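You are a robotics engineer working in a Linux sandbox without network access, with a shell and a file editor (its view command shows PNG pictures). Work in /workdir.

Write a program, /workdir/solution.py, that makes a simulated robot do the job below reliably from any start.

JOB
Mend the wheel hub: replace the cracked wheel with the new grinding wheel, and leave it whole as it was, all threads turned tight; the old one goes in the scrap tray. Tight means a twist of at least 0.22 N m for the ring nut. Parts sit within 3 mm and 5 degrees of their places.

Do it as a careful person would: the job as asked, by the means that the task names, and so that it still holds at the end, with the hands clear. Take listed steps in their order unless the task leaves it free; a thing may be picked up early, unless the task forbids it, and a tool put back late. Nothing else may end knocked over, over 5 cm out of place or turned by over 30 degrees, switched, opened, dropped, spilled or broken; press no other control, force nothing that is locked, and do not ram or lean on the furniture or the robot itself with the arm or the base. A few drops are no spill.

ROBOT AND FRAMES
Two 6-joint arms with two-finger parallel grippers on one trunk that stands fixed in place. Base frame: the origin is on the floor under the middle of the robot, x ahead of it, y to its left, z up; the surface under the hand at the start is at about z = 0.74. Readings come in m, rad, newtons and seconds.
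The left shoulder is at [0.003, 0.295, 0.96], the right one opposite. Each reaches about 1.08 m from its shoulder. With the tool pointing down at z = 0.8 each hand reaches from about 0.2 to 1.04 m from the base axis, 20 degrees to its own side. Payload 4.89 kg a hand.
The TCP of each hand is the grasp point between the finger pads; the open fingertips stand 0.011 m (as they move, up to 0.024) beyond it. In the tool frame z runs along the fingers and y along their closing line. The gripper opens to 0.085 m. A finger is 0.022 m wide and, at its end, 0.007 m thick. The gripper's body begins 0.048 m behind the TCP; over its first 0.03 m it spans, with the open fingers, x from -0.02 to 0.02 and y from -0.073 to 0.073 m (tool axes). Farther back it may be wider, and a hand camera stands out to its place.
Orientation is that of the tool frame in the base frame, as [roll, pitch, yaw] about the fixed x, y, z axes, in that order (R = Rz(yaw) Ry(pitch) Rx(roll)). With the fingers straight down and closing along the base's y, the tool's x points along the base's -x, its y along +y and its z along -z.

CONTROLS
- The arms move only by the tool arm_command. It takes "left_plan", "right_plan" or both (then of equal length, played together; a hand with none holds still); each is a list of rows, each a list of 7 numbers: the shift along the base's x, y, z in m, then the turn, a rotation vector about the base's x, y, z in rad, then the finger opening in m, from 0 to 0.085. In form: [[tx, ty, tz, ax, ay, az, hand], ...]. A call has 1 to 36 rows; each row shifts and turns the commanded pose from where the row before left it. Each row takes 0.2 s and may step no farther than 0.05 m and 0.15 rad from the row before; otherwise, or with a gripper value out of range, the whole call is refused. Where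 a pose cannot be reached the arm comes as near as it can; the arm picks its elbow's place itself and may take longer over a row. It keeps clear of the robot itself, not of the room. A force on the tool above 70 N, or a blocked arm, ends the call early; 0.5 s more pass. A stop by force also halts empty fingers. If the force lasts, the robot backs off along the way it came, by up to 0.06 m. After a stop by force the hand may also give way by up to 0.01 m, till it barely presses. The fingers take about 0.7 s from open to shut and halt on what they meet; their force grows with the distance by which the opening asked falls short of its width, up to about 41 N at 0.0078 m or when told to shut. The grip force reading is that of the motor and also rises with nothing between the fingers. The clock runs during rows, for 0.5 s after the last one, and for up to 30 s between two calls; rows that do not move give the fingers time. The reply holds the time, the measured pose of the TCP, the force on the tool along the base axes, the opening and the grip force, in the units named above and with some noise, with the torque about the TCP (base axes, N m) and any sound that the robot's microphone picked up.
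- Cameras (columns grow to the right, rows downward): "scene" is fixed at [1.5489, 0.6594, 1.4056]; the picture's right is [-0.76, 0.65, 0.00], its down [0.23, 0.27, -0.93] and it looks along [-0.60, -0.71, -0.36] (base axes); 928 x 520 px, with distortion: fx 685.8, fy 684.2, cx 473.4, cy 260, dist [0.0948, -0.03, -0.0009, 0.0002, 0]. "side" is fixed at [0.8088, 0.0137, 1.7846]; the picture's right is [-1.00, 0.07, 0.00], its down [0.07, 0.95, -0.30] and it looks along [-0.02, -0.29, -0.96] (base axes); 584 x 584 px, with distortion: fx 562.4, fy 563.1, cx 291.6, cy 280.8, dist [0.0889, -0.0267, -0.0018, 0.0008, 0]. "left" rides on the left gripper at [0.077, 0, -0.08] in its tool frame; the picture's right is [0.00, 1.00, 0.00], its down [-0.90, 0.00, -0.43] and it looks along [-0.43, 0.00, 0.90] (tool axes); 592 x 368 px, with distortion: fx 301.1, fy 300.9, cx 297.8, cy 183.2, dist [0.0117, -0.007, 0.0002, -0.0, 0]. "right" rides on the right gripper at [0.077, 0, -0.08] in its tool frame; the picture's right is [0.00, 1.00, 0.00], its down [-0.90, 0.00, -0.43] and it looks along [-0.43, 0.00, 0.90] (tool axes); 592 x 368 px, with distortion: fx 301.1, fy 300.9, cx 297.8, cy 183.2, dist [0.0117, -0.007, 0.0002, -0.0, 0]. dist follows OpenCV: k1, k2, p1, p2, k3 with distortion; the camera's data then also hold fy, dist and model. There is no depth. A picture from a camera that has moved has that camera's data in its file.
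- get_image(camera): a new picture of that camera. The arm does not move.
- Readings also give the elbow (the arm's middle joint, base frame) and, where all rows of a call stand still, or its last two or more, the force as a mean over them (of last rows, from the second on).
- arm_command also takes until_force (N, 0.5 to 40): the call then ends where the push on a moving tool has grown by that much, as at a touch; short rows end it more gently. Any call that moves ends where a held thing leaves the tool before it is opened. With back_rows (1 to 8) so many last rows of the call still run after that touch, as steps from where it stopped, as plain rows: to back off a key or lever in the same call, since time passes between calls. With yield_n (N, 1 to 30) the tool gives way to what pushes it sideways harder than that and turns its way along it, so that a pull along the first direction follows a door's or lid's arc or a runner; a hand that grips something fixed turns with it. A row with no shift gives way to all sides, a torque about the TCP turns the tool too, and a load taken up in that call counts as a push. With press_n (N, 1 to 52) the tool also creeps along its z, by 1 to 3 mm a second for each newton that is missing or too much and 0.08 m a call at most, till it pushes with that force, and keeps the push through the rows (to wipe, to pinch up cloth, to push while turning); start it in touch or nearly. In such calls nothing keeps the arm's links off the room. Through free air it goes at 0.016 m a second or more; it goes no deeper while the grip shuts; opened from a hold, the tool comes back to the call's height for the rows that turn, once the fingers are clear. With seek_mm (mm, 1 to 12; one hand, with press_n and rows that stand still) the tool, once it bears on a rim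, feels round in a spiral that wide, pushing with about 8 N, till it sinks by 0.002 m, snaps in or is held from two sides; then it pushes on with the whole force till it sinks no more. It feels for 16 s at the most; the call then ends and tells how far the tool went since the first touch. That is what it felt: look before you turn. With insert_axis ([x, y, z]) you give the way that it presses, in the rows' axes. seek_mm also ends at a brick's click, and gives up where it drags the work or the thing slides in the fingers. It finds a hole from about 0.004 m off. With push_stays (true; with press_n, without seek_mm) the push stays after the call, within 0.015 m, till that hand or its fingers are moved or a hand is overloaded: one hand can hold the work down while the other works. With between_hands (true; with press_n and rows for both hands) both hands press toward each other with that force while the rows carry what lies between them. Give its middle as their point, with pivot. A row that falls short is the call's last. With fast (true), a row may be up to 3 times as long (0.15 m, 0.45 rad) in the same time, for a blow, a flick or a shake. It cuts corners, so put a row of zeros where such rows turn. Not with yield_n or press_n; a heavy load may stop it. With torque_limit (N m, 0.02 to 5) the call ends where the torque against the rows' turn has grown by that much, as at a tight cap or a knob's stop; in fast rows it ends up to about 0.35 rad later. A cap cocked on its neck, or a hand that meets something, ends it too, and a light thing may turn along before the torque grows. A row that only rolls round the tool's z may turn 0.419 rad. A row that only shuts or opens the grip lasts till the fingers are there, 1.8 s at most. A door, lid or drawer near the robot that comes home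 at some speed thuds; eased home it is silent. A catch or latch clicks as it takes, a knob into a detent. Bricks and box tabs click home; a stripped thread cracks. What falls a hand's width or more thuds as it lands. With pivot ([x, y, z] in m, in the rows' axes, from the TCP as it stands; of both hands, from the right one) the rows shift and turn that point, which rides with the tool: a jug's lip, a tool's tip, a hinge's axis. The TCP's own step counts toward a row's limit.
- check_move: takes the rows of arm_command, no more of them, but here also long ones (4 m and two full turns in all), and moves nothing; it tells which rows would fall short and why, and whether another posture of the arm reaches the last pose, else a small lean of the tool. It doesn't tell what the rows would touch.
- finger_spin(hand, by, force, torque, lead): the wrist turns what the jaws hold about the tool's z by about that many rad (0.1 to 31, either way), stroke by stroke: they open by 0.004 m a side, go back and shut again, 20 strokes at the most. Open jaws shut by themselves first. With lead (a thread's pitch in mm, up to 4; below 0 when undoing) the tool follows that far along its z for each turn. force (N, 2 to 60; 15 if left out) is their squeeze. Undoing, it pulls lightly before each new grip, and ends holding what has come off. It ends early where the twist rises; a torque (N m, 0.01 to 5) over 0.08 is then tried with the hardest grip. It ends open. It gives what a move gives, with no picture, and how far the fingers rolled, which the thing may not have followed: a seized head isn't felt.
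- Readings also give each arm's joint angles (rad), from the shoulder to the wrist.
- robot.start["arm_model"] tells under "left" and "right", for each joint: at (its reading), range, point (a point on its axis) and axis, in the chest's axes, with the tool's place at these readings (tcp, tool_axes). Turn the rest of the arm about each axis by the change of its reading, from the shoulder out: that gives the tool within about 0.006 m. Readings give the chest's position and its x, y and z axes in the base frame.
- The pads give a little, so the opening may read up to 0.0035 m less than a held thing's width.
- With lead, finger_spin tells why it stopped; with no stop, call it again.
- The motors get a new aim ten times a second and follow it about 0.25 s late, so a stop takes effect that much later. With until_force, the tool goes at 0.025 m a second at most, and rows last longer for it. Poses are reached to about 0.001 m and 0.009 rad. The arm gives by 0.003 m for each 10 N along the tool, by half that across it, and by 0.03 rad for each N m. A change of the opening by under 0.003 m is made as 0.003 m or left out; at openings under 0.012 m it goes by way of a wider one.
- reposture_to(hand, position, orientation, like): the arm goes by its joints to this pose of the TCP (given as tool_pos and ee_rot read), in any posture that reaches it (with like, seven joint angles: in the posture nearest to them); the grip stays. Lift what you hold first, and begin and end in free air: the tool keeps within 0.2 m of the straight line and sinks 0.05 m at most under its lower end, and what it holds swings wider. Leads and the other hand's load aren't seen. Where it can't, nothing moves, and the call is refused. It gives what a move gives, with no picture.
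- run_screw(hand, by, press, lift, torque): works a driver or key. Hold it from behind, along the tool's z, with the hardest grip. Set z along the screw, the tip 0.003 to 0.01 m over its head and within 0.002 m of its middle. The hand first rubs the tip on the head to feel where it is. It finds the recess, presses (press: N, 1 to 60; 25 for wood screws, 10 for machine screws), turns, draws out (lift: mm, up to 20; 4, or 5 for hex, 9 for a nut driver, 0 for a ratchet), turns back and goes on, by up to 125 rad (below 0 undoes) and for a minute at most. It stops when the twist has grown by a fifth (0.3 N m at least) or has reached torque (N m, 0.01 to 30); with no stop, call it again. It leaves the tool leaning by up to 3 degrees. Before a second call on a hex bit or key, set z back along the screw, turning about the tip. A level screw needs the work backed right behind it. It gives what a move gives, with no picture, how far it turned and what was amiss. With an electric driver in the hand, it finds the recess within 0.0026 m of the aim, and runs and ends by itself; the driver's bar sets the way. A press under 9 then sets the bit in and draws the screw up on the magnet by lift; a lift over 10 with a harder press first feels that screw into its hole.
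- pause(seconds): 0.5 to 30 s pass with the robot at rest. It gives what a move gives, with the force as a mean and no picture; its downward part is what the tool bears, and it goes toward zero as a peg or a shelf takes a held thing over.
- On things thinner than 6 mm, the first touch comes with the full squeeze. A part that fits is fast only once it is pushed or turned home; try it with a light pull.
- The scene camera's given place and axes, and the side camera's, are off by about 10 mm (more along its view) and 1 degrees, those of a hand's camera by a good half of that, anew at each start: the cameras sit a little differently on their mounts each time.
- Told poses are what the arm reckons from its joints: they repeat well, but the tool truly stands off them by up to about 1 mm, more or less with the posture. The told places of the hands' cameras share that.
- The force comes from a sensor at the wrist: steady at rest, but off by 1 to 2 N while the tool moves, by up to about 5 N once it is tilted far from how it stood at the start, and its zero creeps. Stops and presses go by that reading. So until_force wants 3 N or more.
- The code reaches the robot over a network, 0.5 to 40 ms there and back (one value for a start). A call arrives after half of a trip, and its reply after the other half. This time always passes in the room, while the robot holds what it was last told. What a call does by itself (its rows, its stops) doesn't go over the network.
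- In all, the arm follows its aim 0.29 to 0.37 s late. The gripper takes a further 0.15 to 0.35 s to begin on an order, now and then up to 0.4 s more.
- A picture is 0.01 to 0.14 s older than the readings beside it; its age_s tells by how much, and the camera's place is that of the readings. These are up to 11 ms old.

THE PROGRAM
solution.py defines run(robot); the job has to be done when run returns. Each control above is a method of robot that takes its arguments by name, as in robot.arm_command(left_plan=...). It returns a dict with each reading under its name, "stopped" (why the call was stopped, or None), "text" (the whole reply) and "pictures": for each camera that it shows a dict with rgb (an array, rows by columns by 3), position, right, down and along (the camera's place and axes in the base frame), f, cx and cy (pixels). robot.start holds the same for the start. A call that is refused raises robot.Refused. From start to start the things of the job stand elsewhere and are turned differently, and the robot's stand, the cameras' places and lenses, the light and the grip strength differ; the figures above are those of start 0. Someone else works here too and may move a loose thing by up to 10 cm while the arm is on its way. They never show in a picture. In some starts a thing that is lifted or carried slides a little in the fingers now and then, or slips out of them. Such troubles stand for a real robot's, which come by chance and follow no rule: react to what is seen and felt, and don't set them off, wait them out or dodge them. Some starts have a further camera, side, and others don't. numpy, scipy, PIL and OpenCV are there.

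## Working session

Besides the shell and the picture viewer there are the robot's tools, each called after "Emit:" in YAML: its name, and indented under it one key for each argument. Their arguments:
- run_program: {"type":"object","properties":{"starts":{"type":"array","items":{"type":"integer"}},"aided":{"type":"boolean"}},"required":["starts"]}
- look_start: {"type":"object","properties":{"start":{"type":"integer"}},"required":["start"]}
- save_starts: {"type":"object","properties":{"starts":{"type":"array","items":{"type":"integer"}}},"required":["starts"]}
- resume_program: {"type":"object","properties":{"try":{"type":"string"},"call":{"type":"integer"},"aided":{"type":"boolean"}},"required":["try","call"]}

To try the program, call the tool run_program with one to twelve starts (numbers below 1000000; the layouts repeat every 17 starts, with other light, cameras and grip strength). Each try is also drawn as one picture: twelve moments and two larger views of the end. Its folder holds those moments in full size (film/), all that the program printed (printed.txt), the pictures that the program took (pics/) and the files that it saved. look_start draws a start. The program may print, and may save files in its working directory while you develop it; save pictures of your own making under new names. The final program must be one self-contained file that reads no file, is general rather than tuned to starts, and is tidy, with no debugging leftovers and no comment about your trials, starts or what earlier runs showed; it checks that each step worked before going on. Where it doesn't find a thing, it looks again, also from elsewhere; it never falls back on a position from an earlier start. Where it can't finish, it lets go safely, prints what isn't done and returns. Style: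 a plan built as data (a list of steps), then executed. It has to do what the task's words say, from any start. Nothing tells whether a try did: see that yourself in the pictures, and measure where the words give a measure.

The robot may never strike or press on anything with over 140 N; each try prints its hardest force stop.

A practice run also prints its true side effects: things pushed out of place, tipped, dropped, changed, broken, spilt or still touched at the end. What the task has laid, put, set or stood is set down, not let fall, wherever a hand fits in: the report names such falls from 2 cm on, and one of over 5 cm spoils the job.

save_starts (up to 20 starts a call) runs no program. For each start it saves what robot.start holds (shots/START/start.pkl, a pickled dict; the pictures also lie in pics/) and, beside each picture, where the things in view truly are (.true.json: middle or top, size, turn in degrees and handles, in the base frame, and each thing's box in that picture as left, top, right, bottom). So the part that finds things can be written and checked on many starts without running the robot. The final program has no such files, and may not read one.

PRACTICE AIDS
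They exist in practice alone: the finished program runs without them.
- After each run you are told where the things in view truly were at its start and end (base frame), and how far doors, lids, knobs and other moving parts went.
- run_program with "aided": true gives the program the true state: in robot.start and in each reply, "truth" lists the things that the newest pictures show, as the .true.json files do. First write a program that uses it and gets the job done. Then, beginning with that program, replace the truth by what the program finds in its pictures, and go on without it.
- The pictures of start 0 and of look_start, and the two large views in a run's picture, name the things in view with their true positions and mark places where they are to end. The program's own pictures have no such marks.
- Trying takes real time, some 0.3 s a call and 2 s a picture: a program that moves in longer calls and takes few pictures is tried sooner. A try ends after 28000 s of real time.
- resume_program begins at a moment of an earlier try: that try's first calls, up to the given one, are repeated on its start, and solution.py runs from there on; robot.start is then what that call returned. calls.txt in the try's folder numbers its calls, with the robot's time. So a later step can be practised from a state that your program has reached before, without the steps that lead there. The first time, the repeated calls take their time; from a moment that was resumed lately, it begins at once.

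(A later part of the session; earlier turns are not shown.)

View /tmp/m0.png

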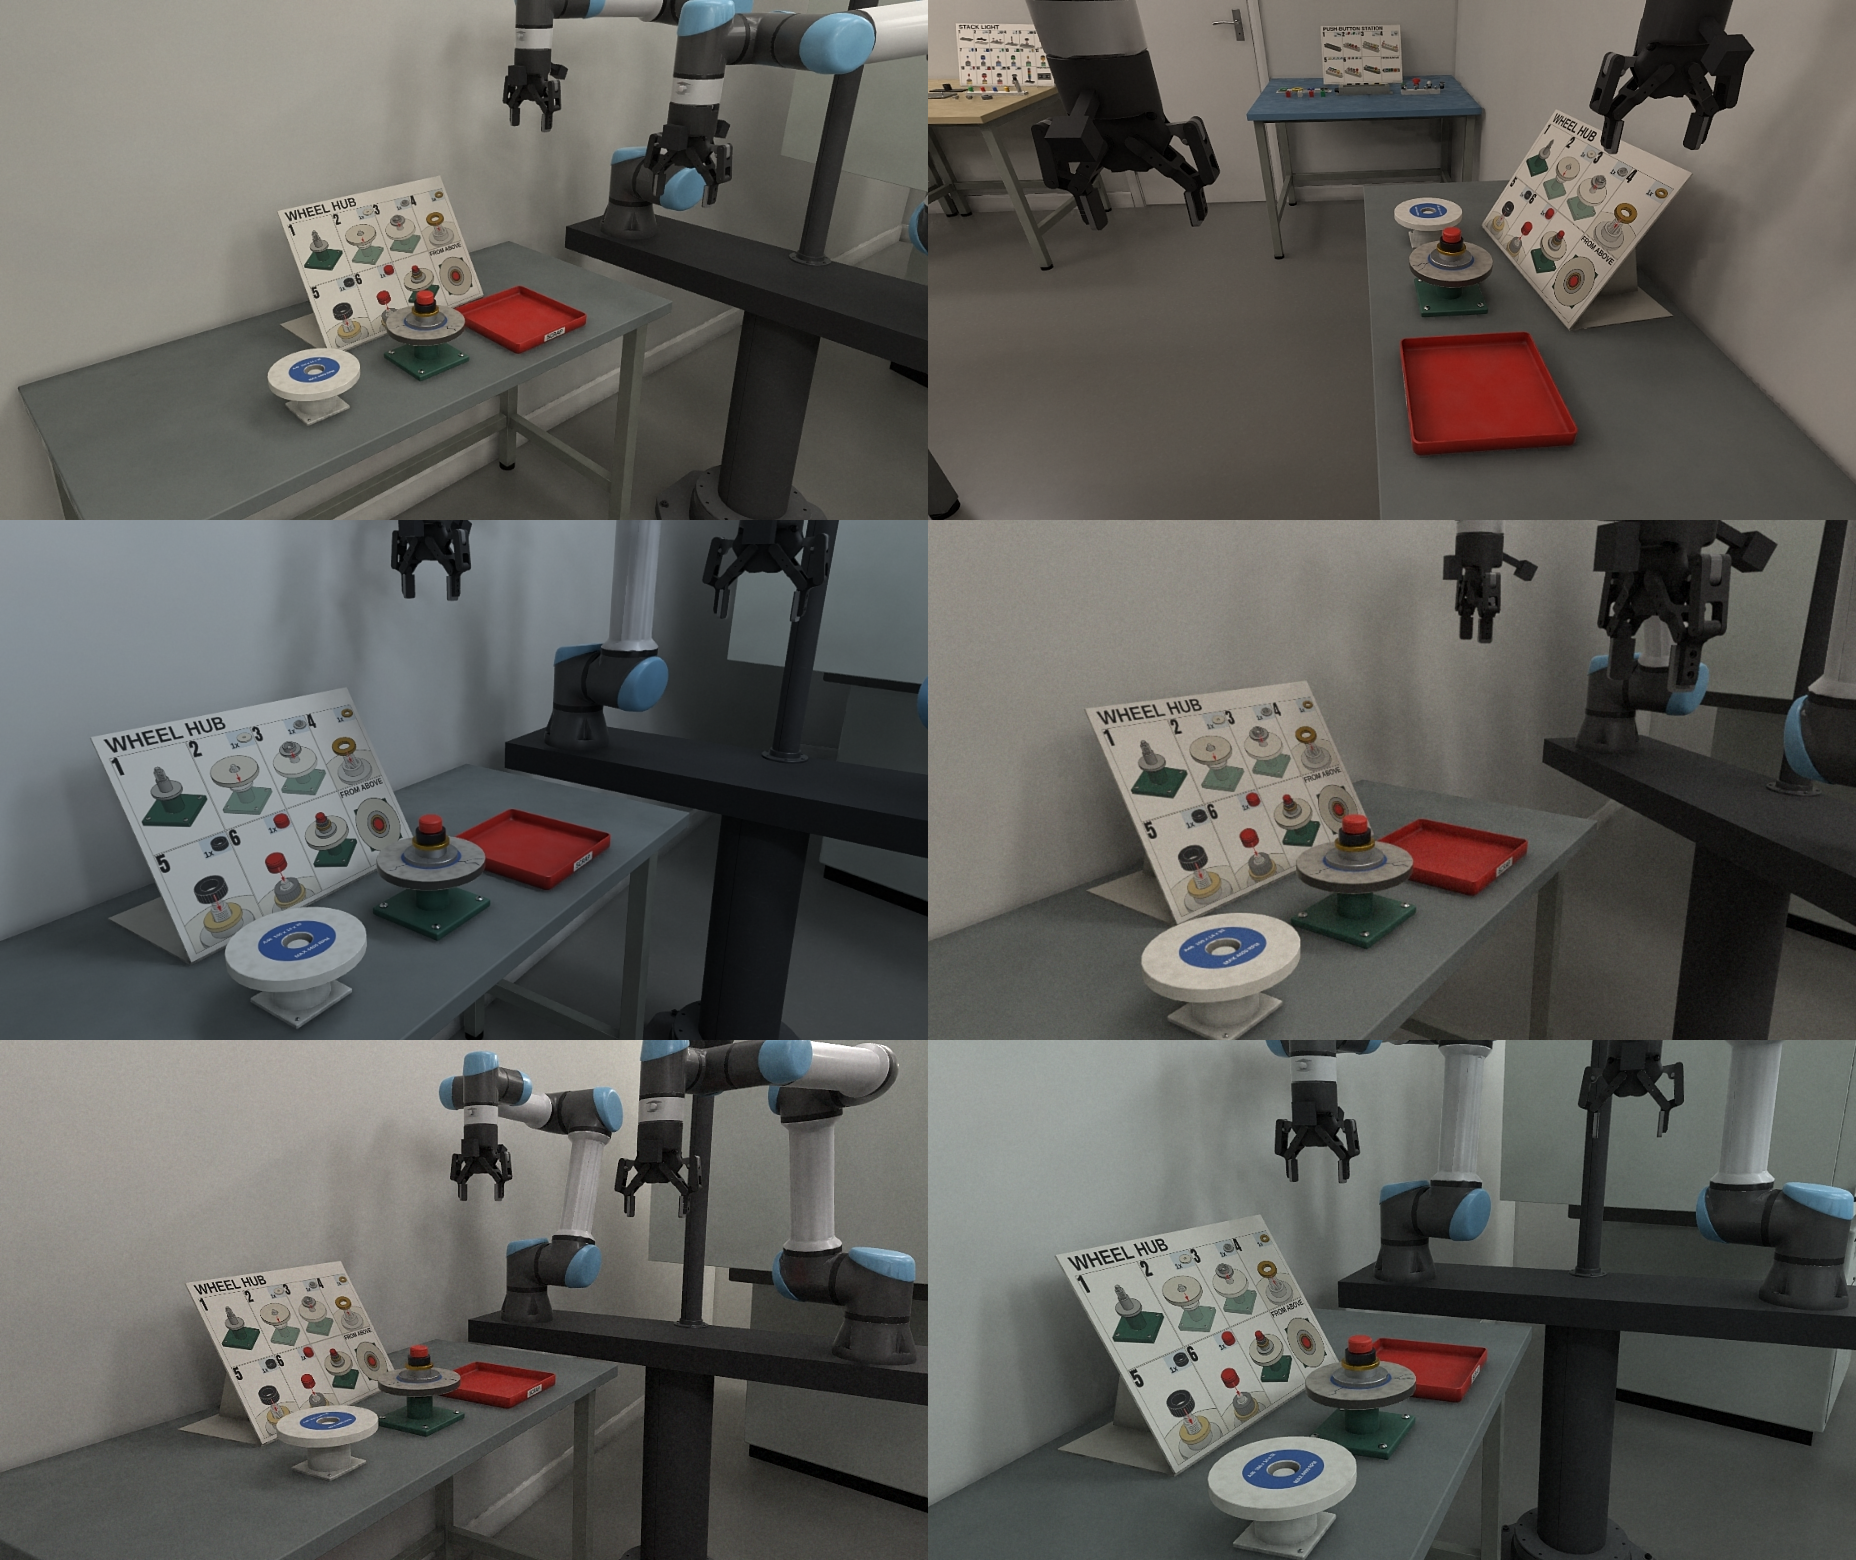

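View /tmp/m1.png

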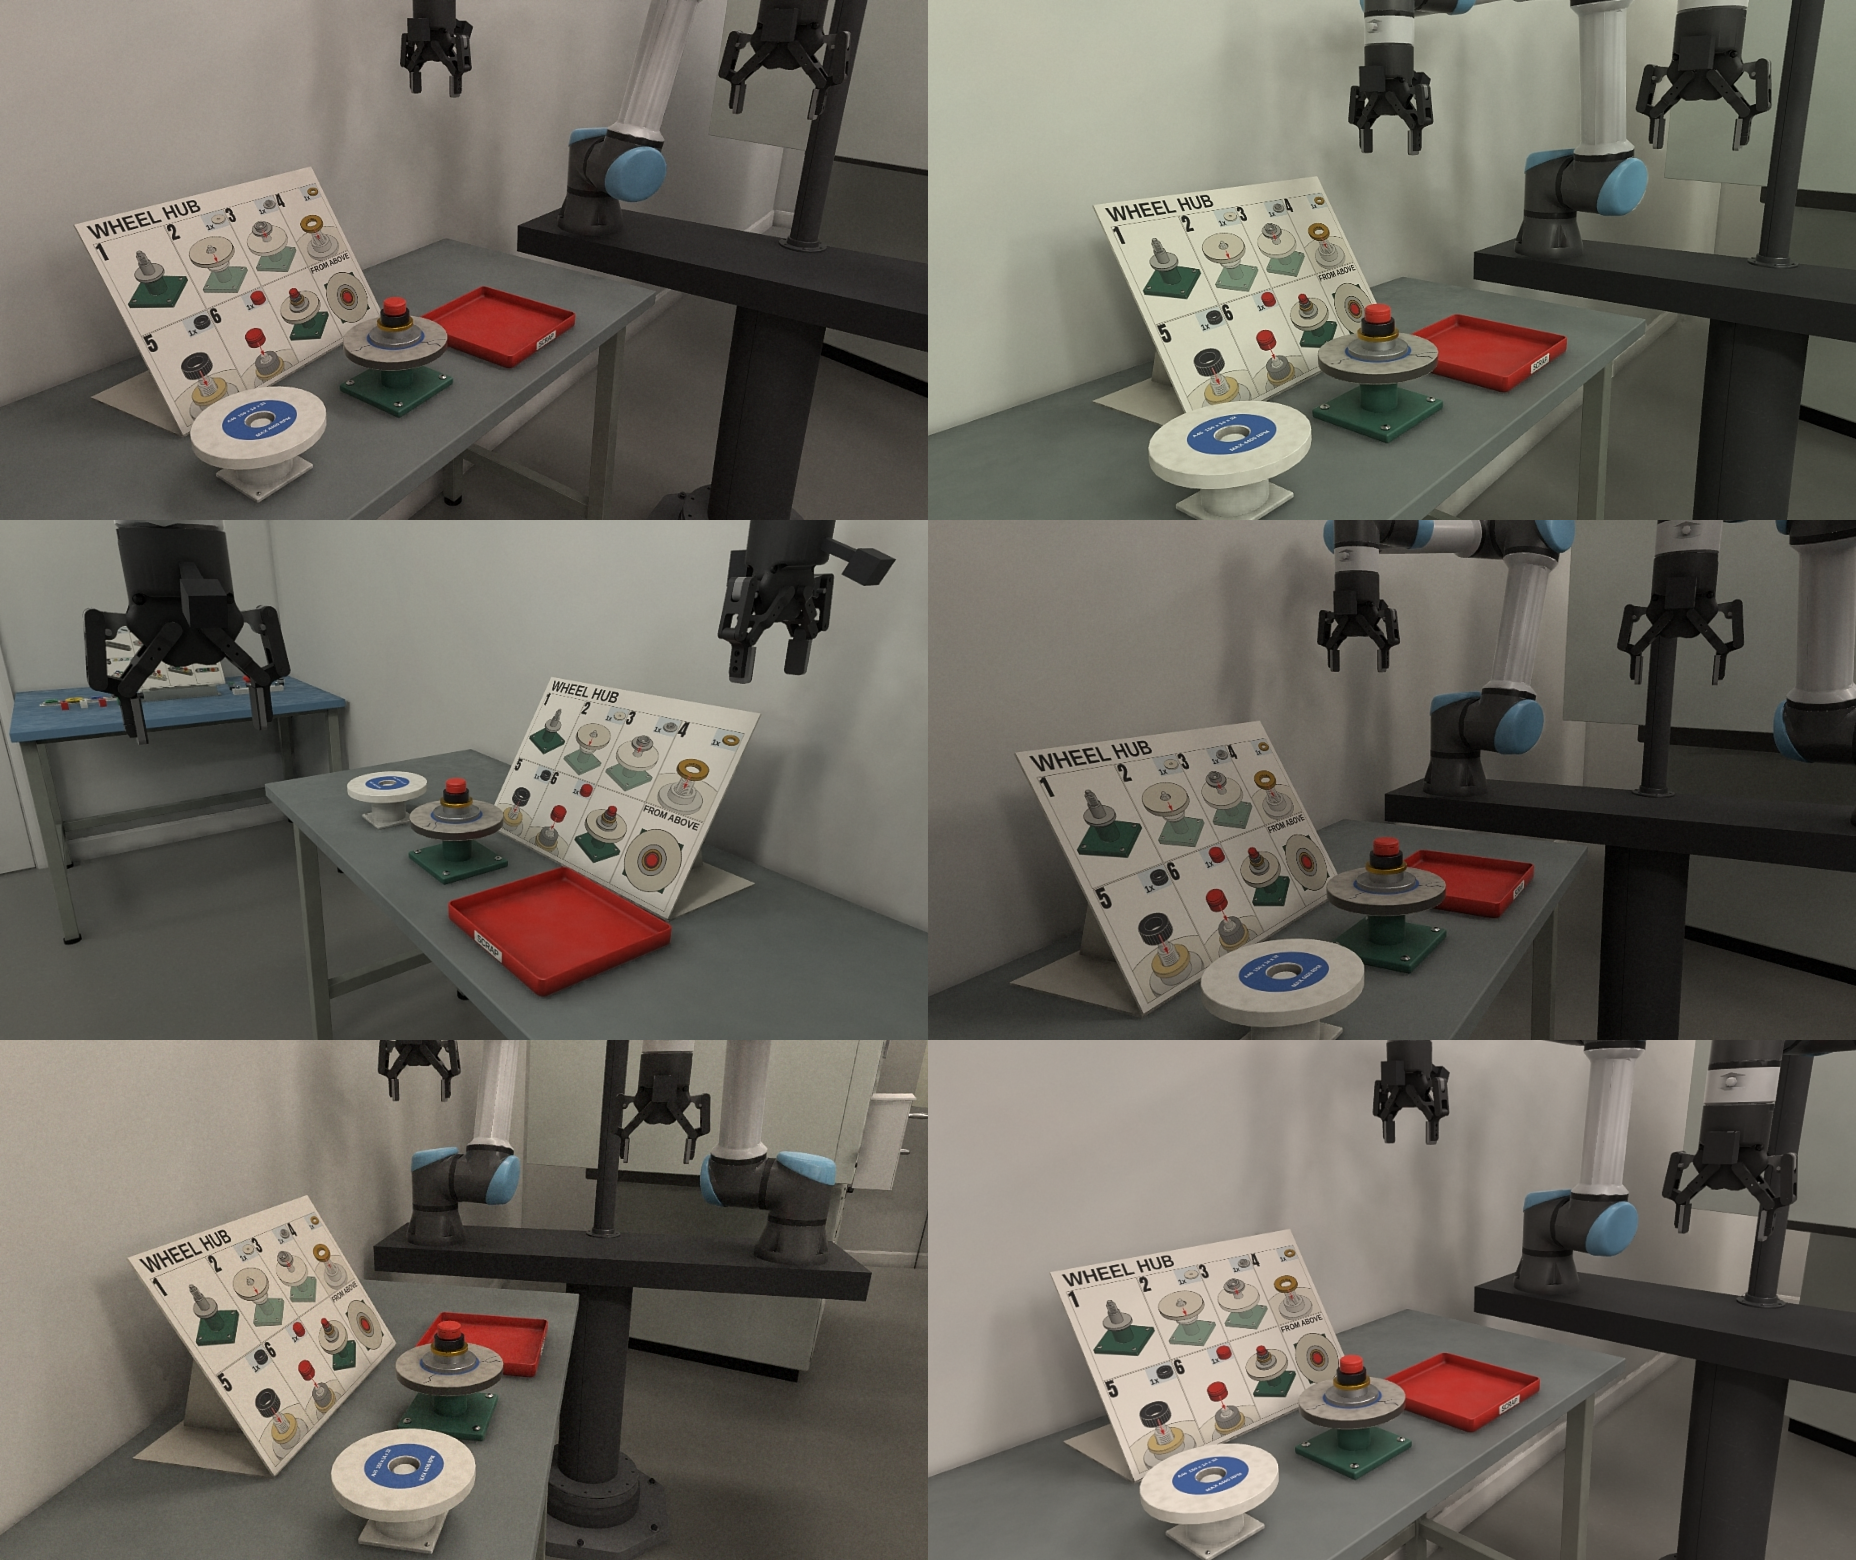

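View /tmp/m2.png

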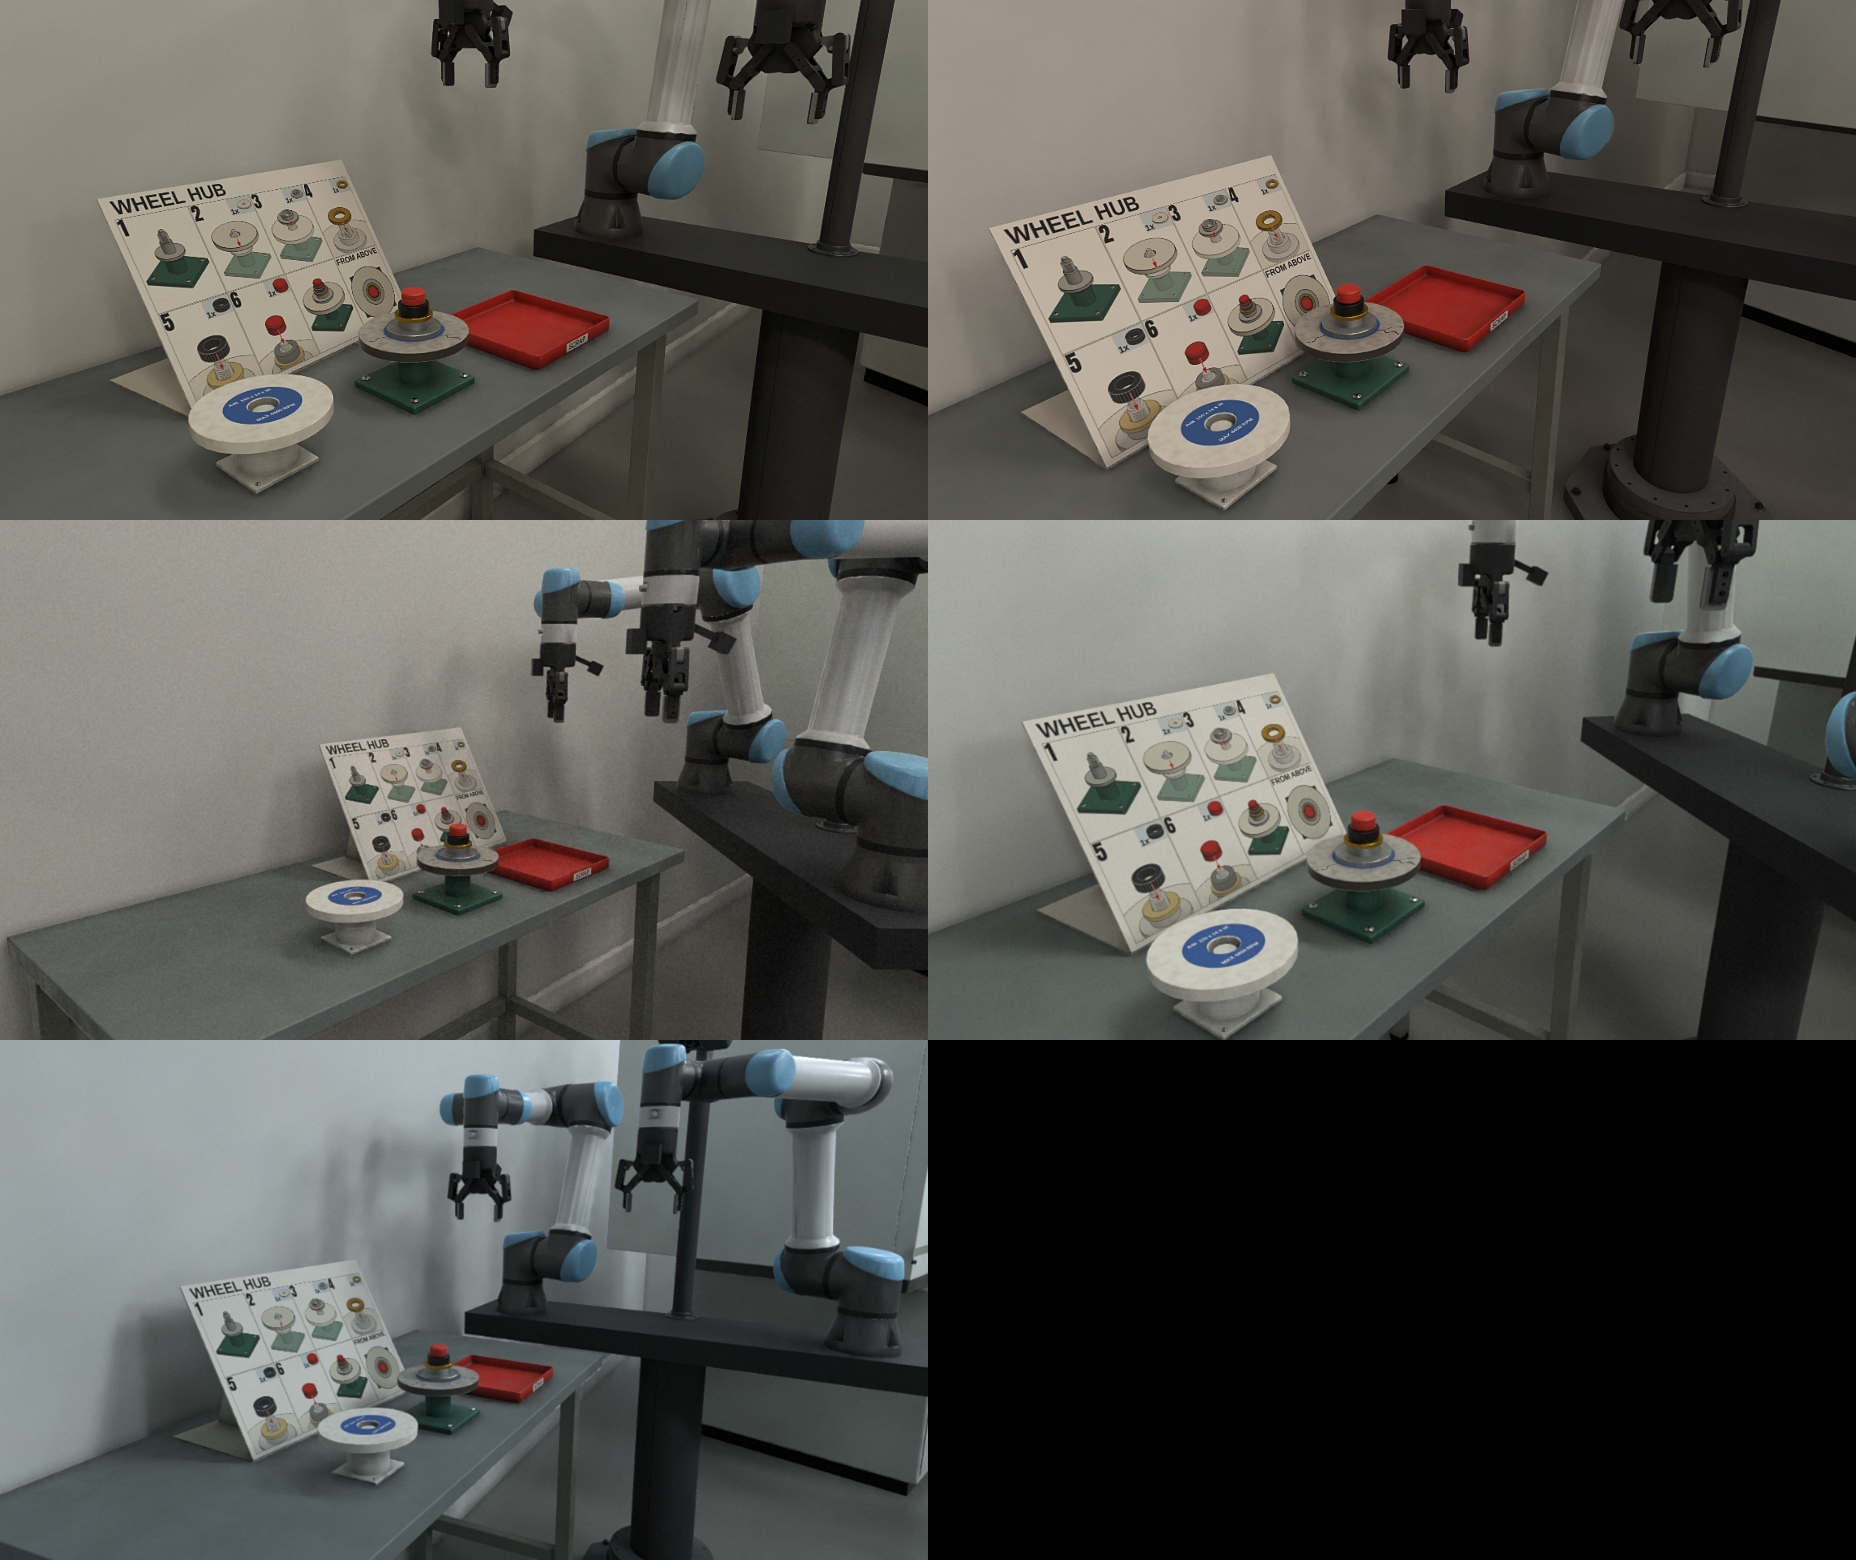

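```bash
cd /workdir; python3 -c "
from PIL import Image
ims=[Image.open(f'/workdir/shots/{s}/pics/000_side.png').resize((390,390)) for s in range(17)]
M=Image.new('RGB',(390*5,390*4))
for i,im in enumerate(ims): M.paste(im,((i%5)*390,(i//5)*390))
M.save(f'/tmp/s.png')
im=Image.open('/workdir/shots/13/pics/000_scene.png').crop((50,140,620,520)).resize((1710,1140),Image.LANCZOS); im.save('/tmp/c.png')
"
```

```text
(no output)
```

View /tmp/s.png

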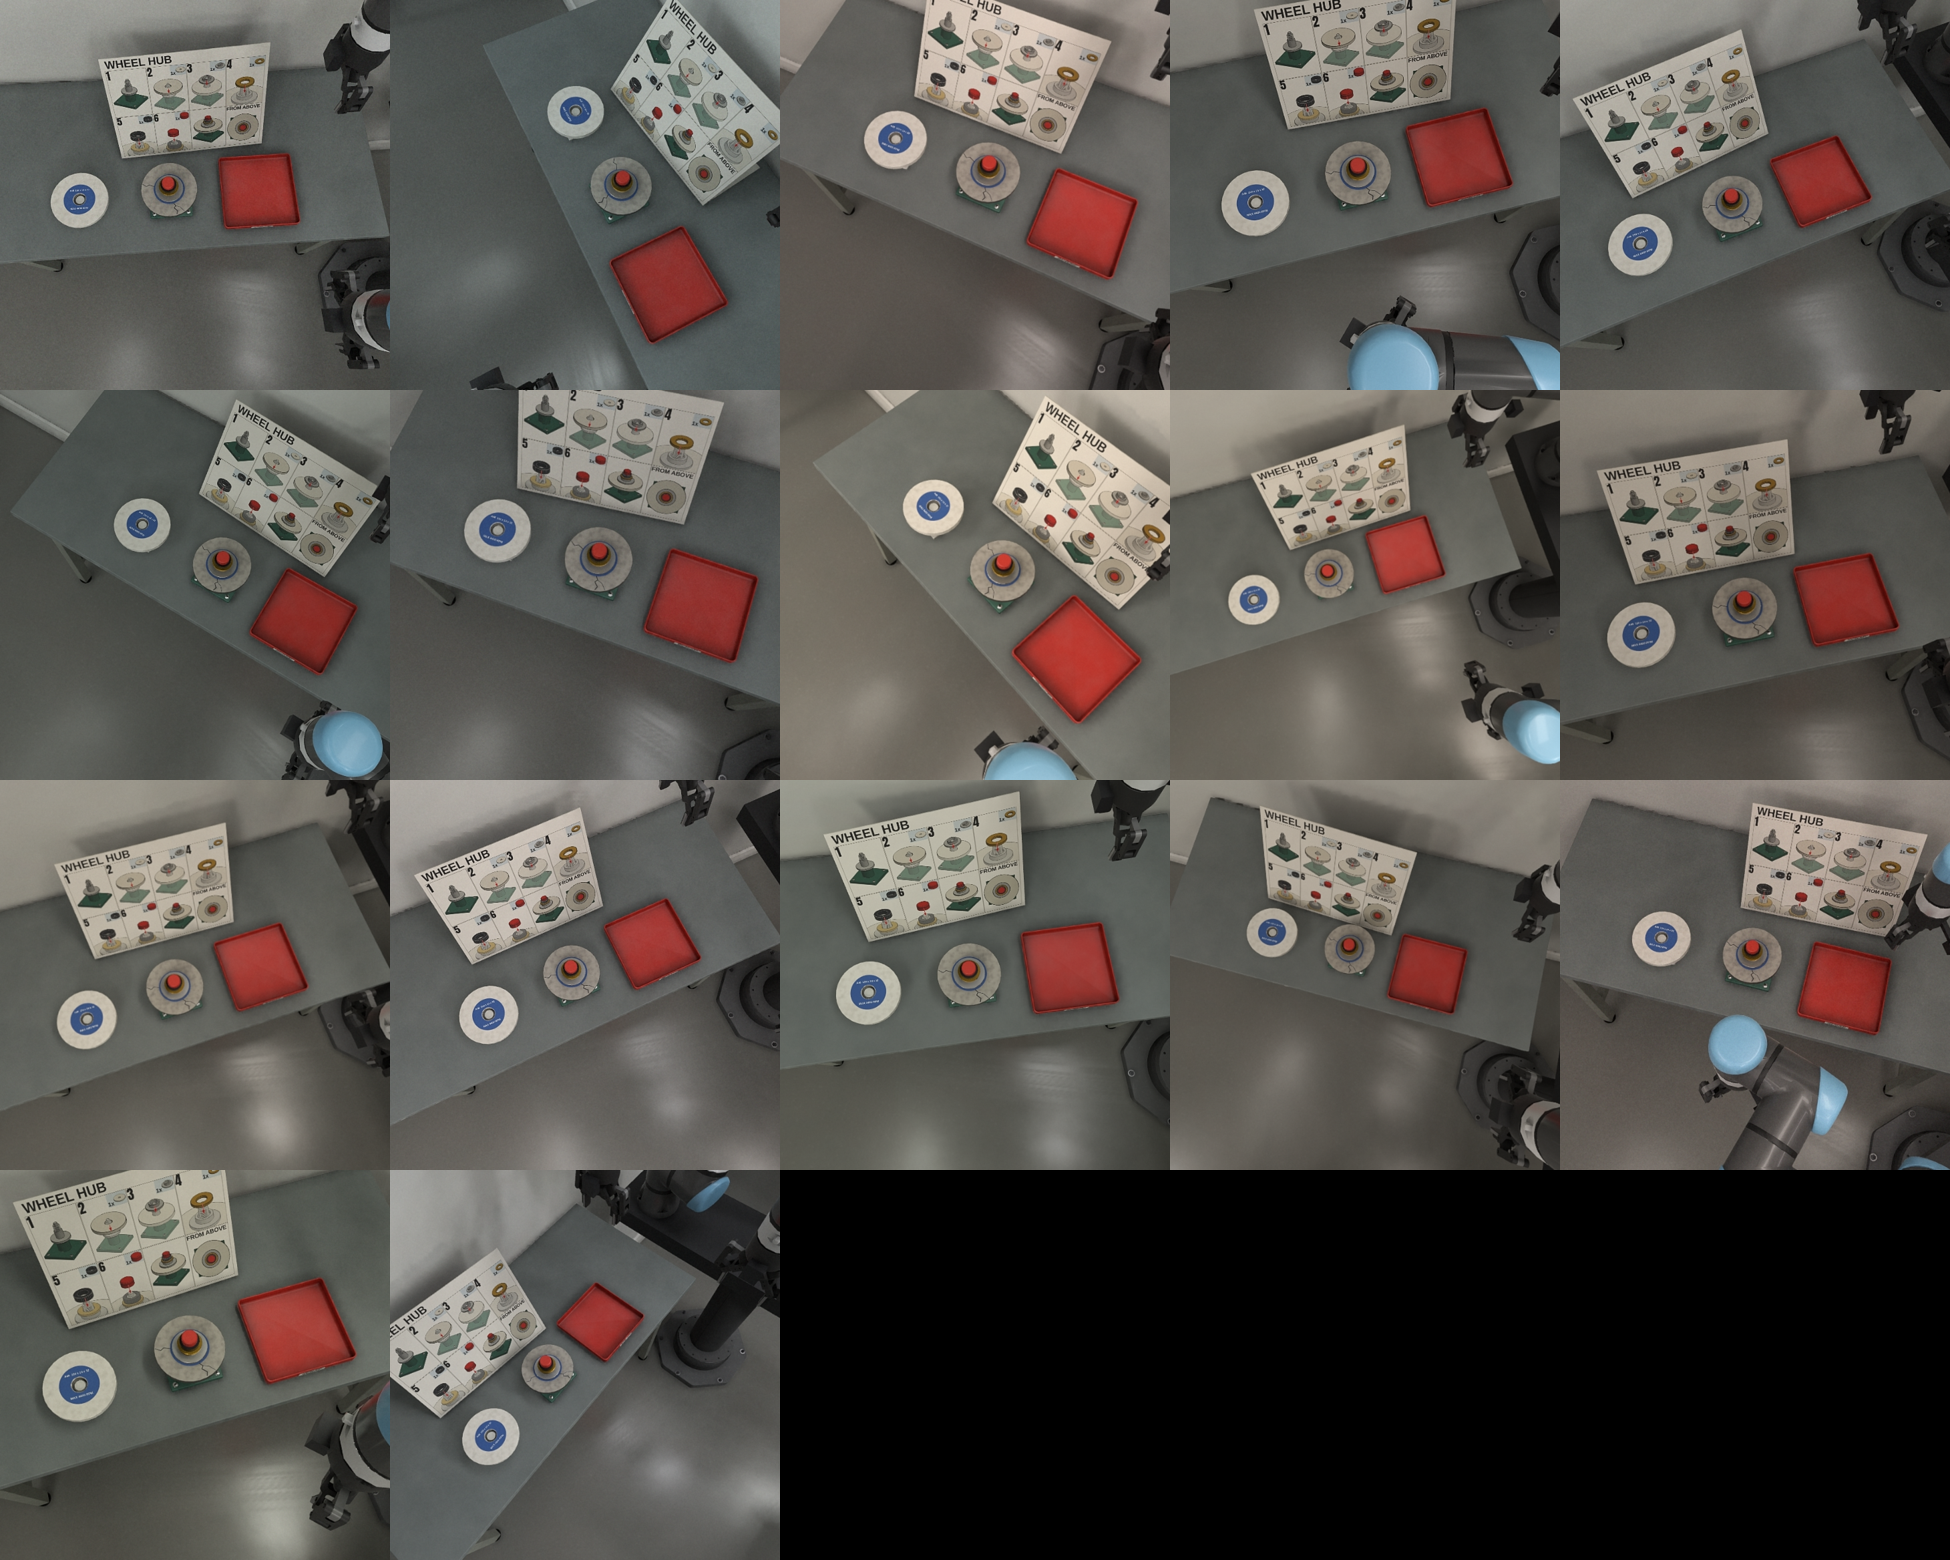

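View /tmp/c.png

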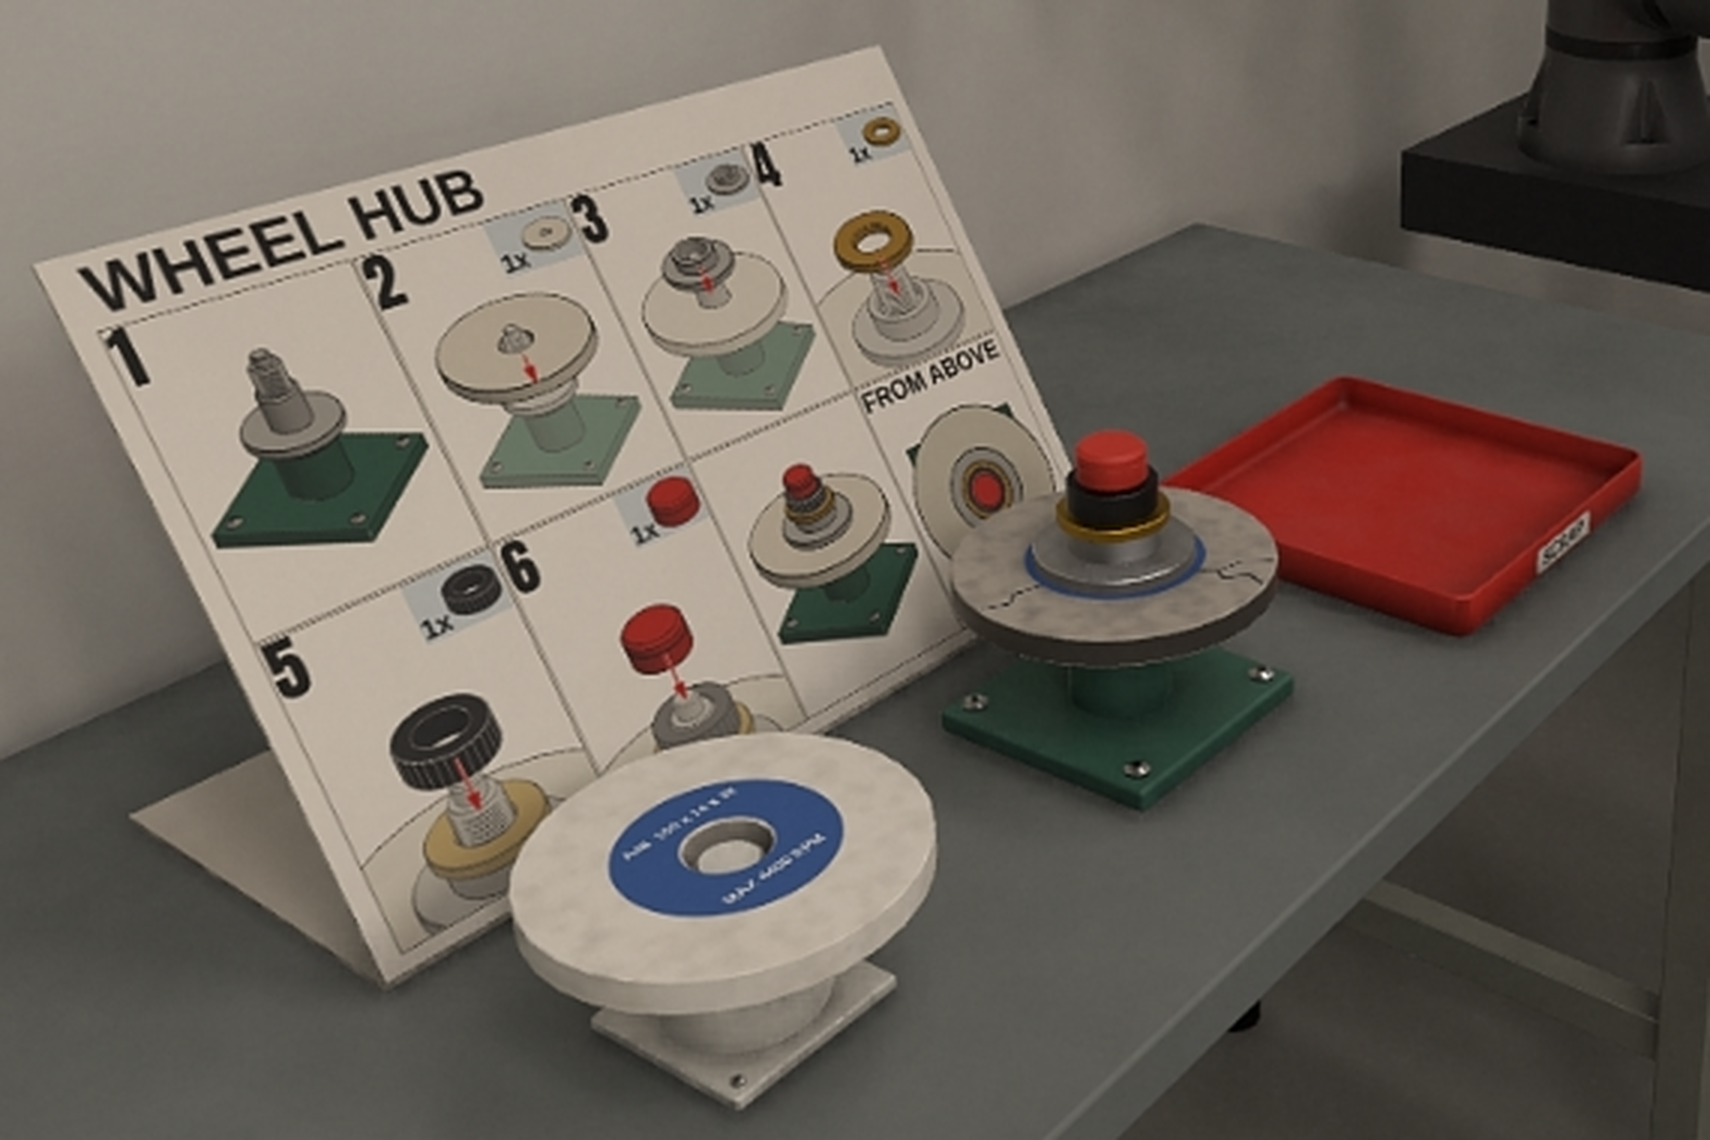

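```bash
mkdir -p /workdir/dev; cd /workdir/dev; cat > kin0.py <<'E'
import pickle, numpy as np
from scipy.spatial.transform import Rotation as Rot
d=pickle.load(open('/workdir/shots/0/start.pkl','rb'))
for h in ('left','right'):
    m=d['arm_model'][h]
    P=np.array(m['point']);A=np.array(m['axis']);at=np.array(m['at'])
    # bring to zero config
    def fk(q):
        R=np.eye(3);t=np.zeros(3);pts=[];ax=[]
        for i in range(7):
            pts.append(R@P[i]+t);ax.append(R@A[i])
            if np.linalg.norm(A[i])<.5: continue
            r=Rot.from_rotvec(A[i]/np.linalg.norm(A[i])*(q[i]-at[i])).as_matrix()
            t=R@(P[i]-r@P[i])+t;R=R@r
        return np.array(pts),np.array(ax),R@np.array(m['tcp'])+t,R@np.array(m['tool_axes']).T
    np.set_printoptions(precision=4,suppress=True)
    for x in fk(np.zeros(7)): print(x)
E
python3 kin0.py
```

```text
[[0.06   0.42   0.    ]
 [0.0601 0.282  0.    ]
 [0.0601 0.282  0.    ]
 [0.06   0.413  0.425 ]
 [0.0601 0.413  0.817 ]
 [0.0602 0.286  0.817 ]
 [0.1602 0.186  0.8169]]
[[ 0.      0.     -1.    ]
 [-0.0001  1.      0.    ]
 [ 0.      0.      0.    ]
 [-0.0001  1.      0.    ]
 [ 0.0001 -1.     -0.    ]
 [ 1.      0.0001 -0.0001]
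 [-0.0001  1.     -0.0001]]
[0.1601 0.0439 0.817 ]
[[-1.     -0.0002  0.0001]
 [-0.0001 -0.0001 -1.    ]
 [ 0.0002 -1.      0.0001]]
[[ 0.06   -0.42    0.    ]
 [ 0.06   -0.282   0.    ]
 [ 0.06   -0.282   0.    ]
 [ 0.06   -0.413   0.425 ]
 [ 0.0601 -0.413   0.817 ]
 [ 0.0601 -0.286   0.817 ]
 [ 0.16   -0.186   0.817 ]]
[[ 0.      0.      1.    ]
 [ 0.      1.      0.    ]
 [ 0.      0.      0.    ]
 [ 0.      1.     -0.    ]
 [-0.     -1.      0.    ]
 [-1.      0.      0.0001]
 [ 0.      1.     -0.0001]]
[ 0.1601 -0.044   0.817 ]
[[-1.      0.0002  0.    ]
 [ 0.      0.0001  1.    ]
 [ 0.0002  1.     -0.0001]]
```

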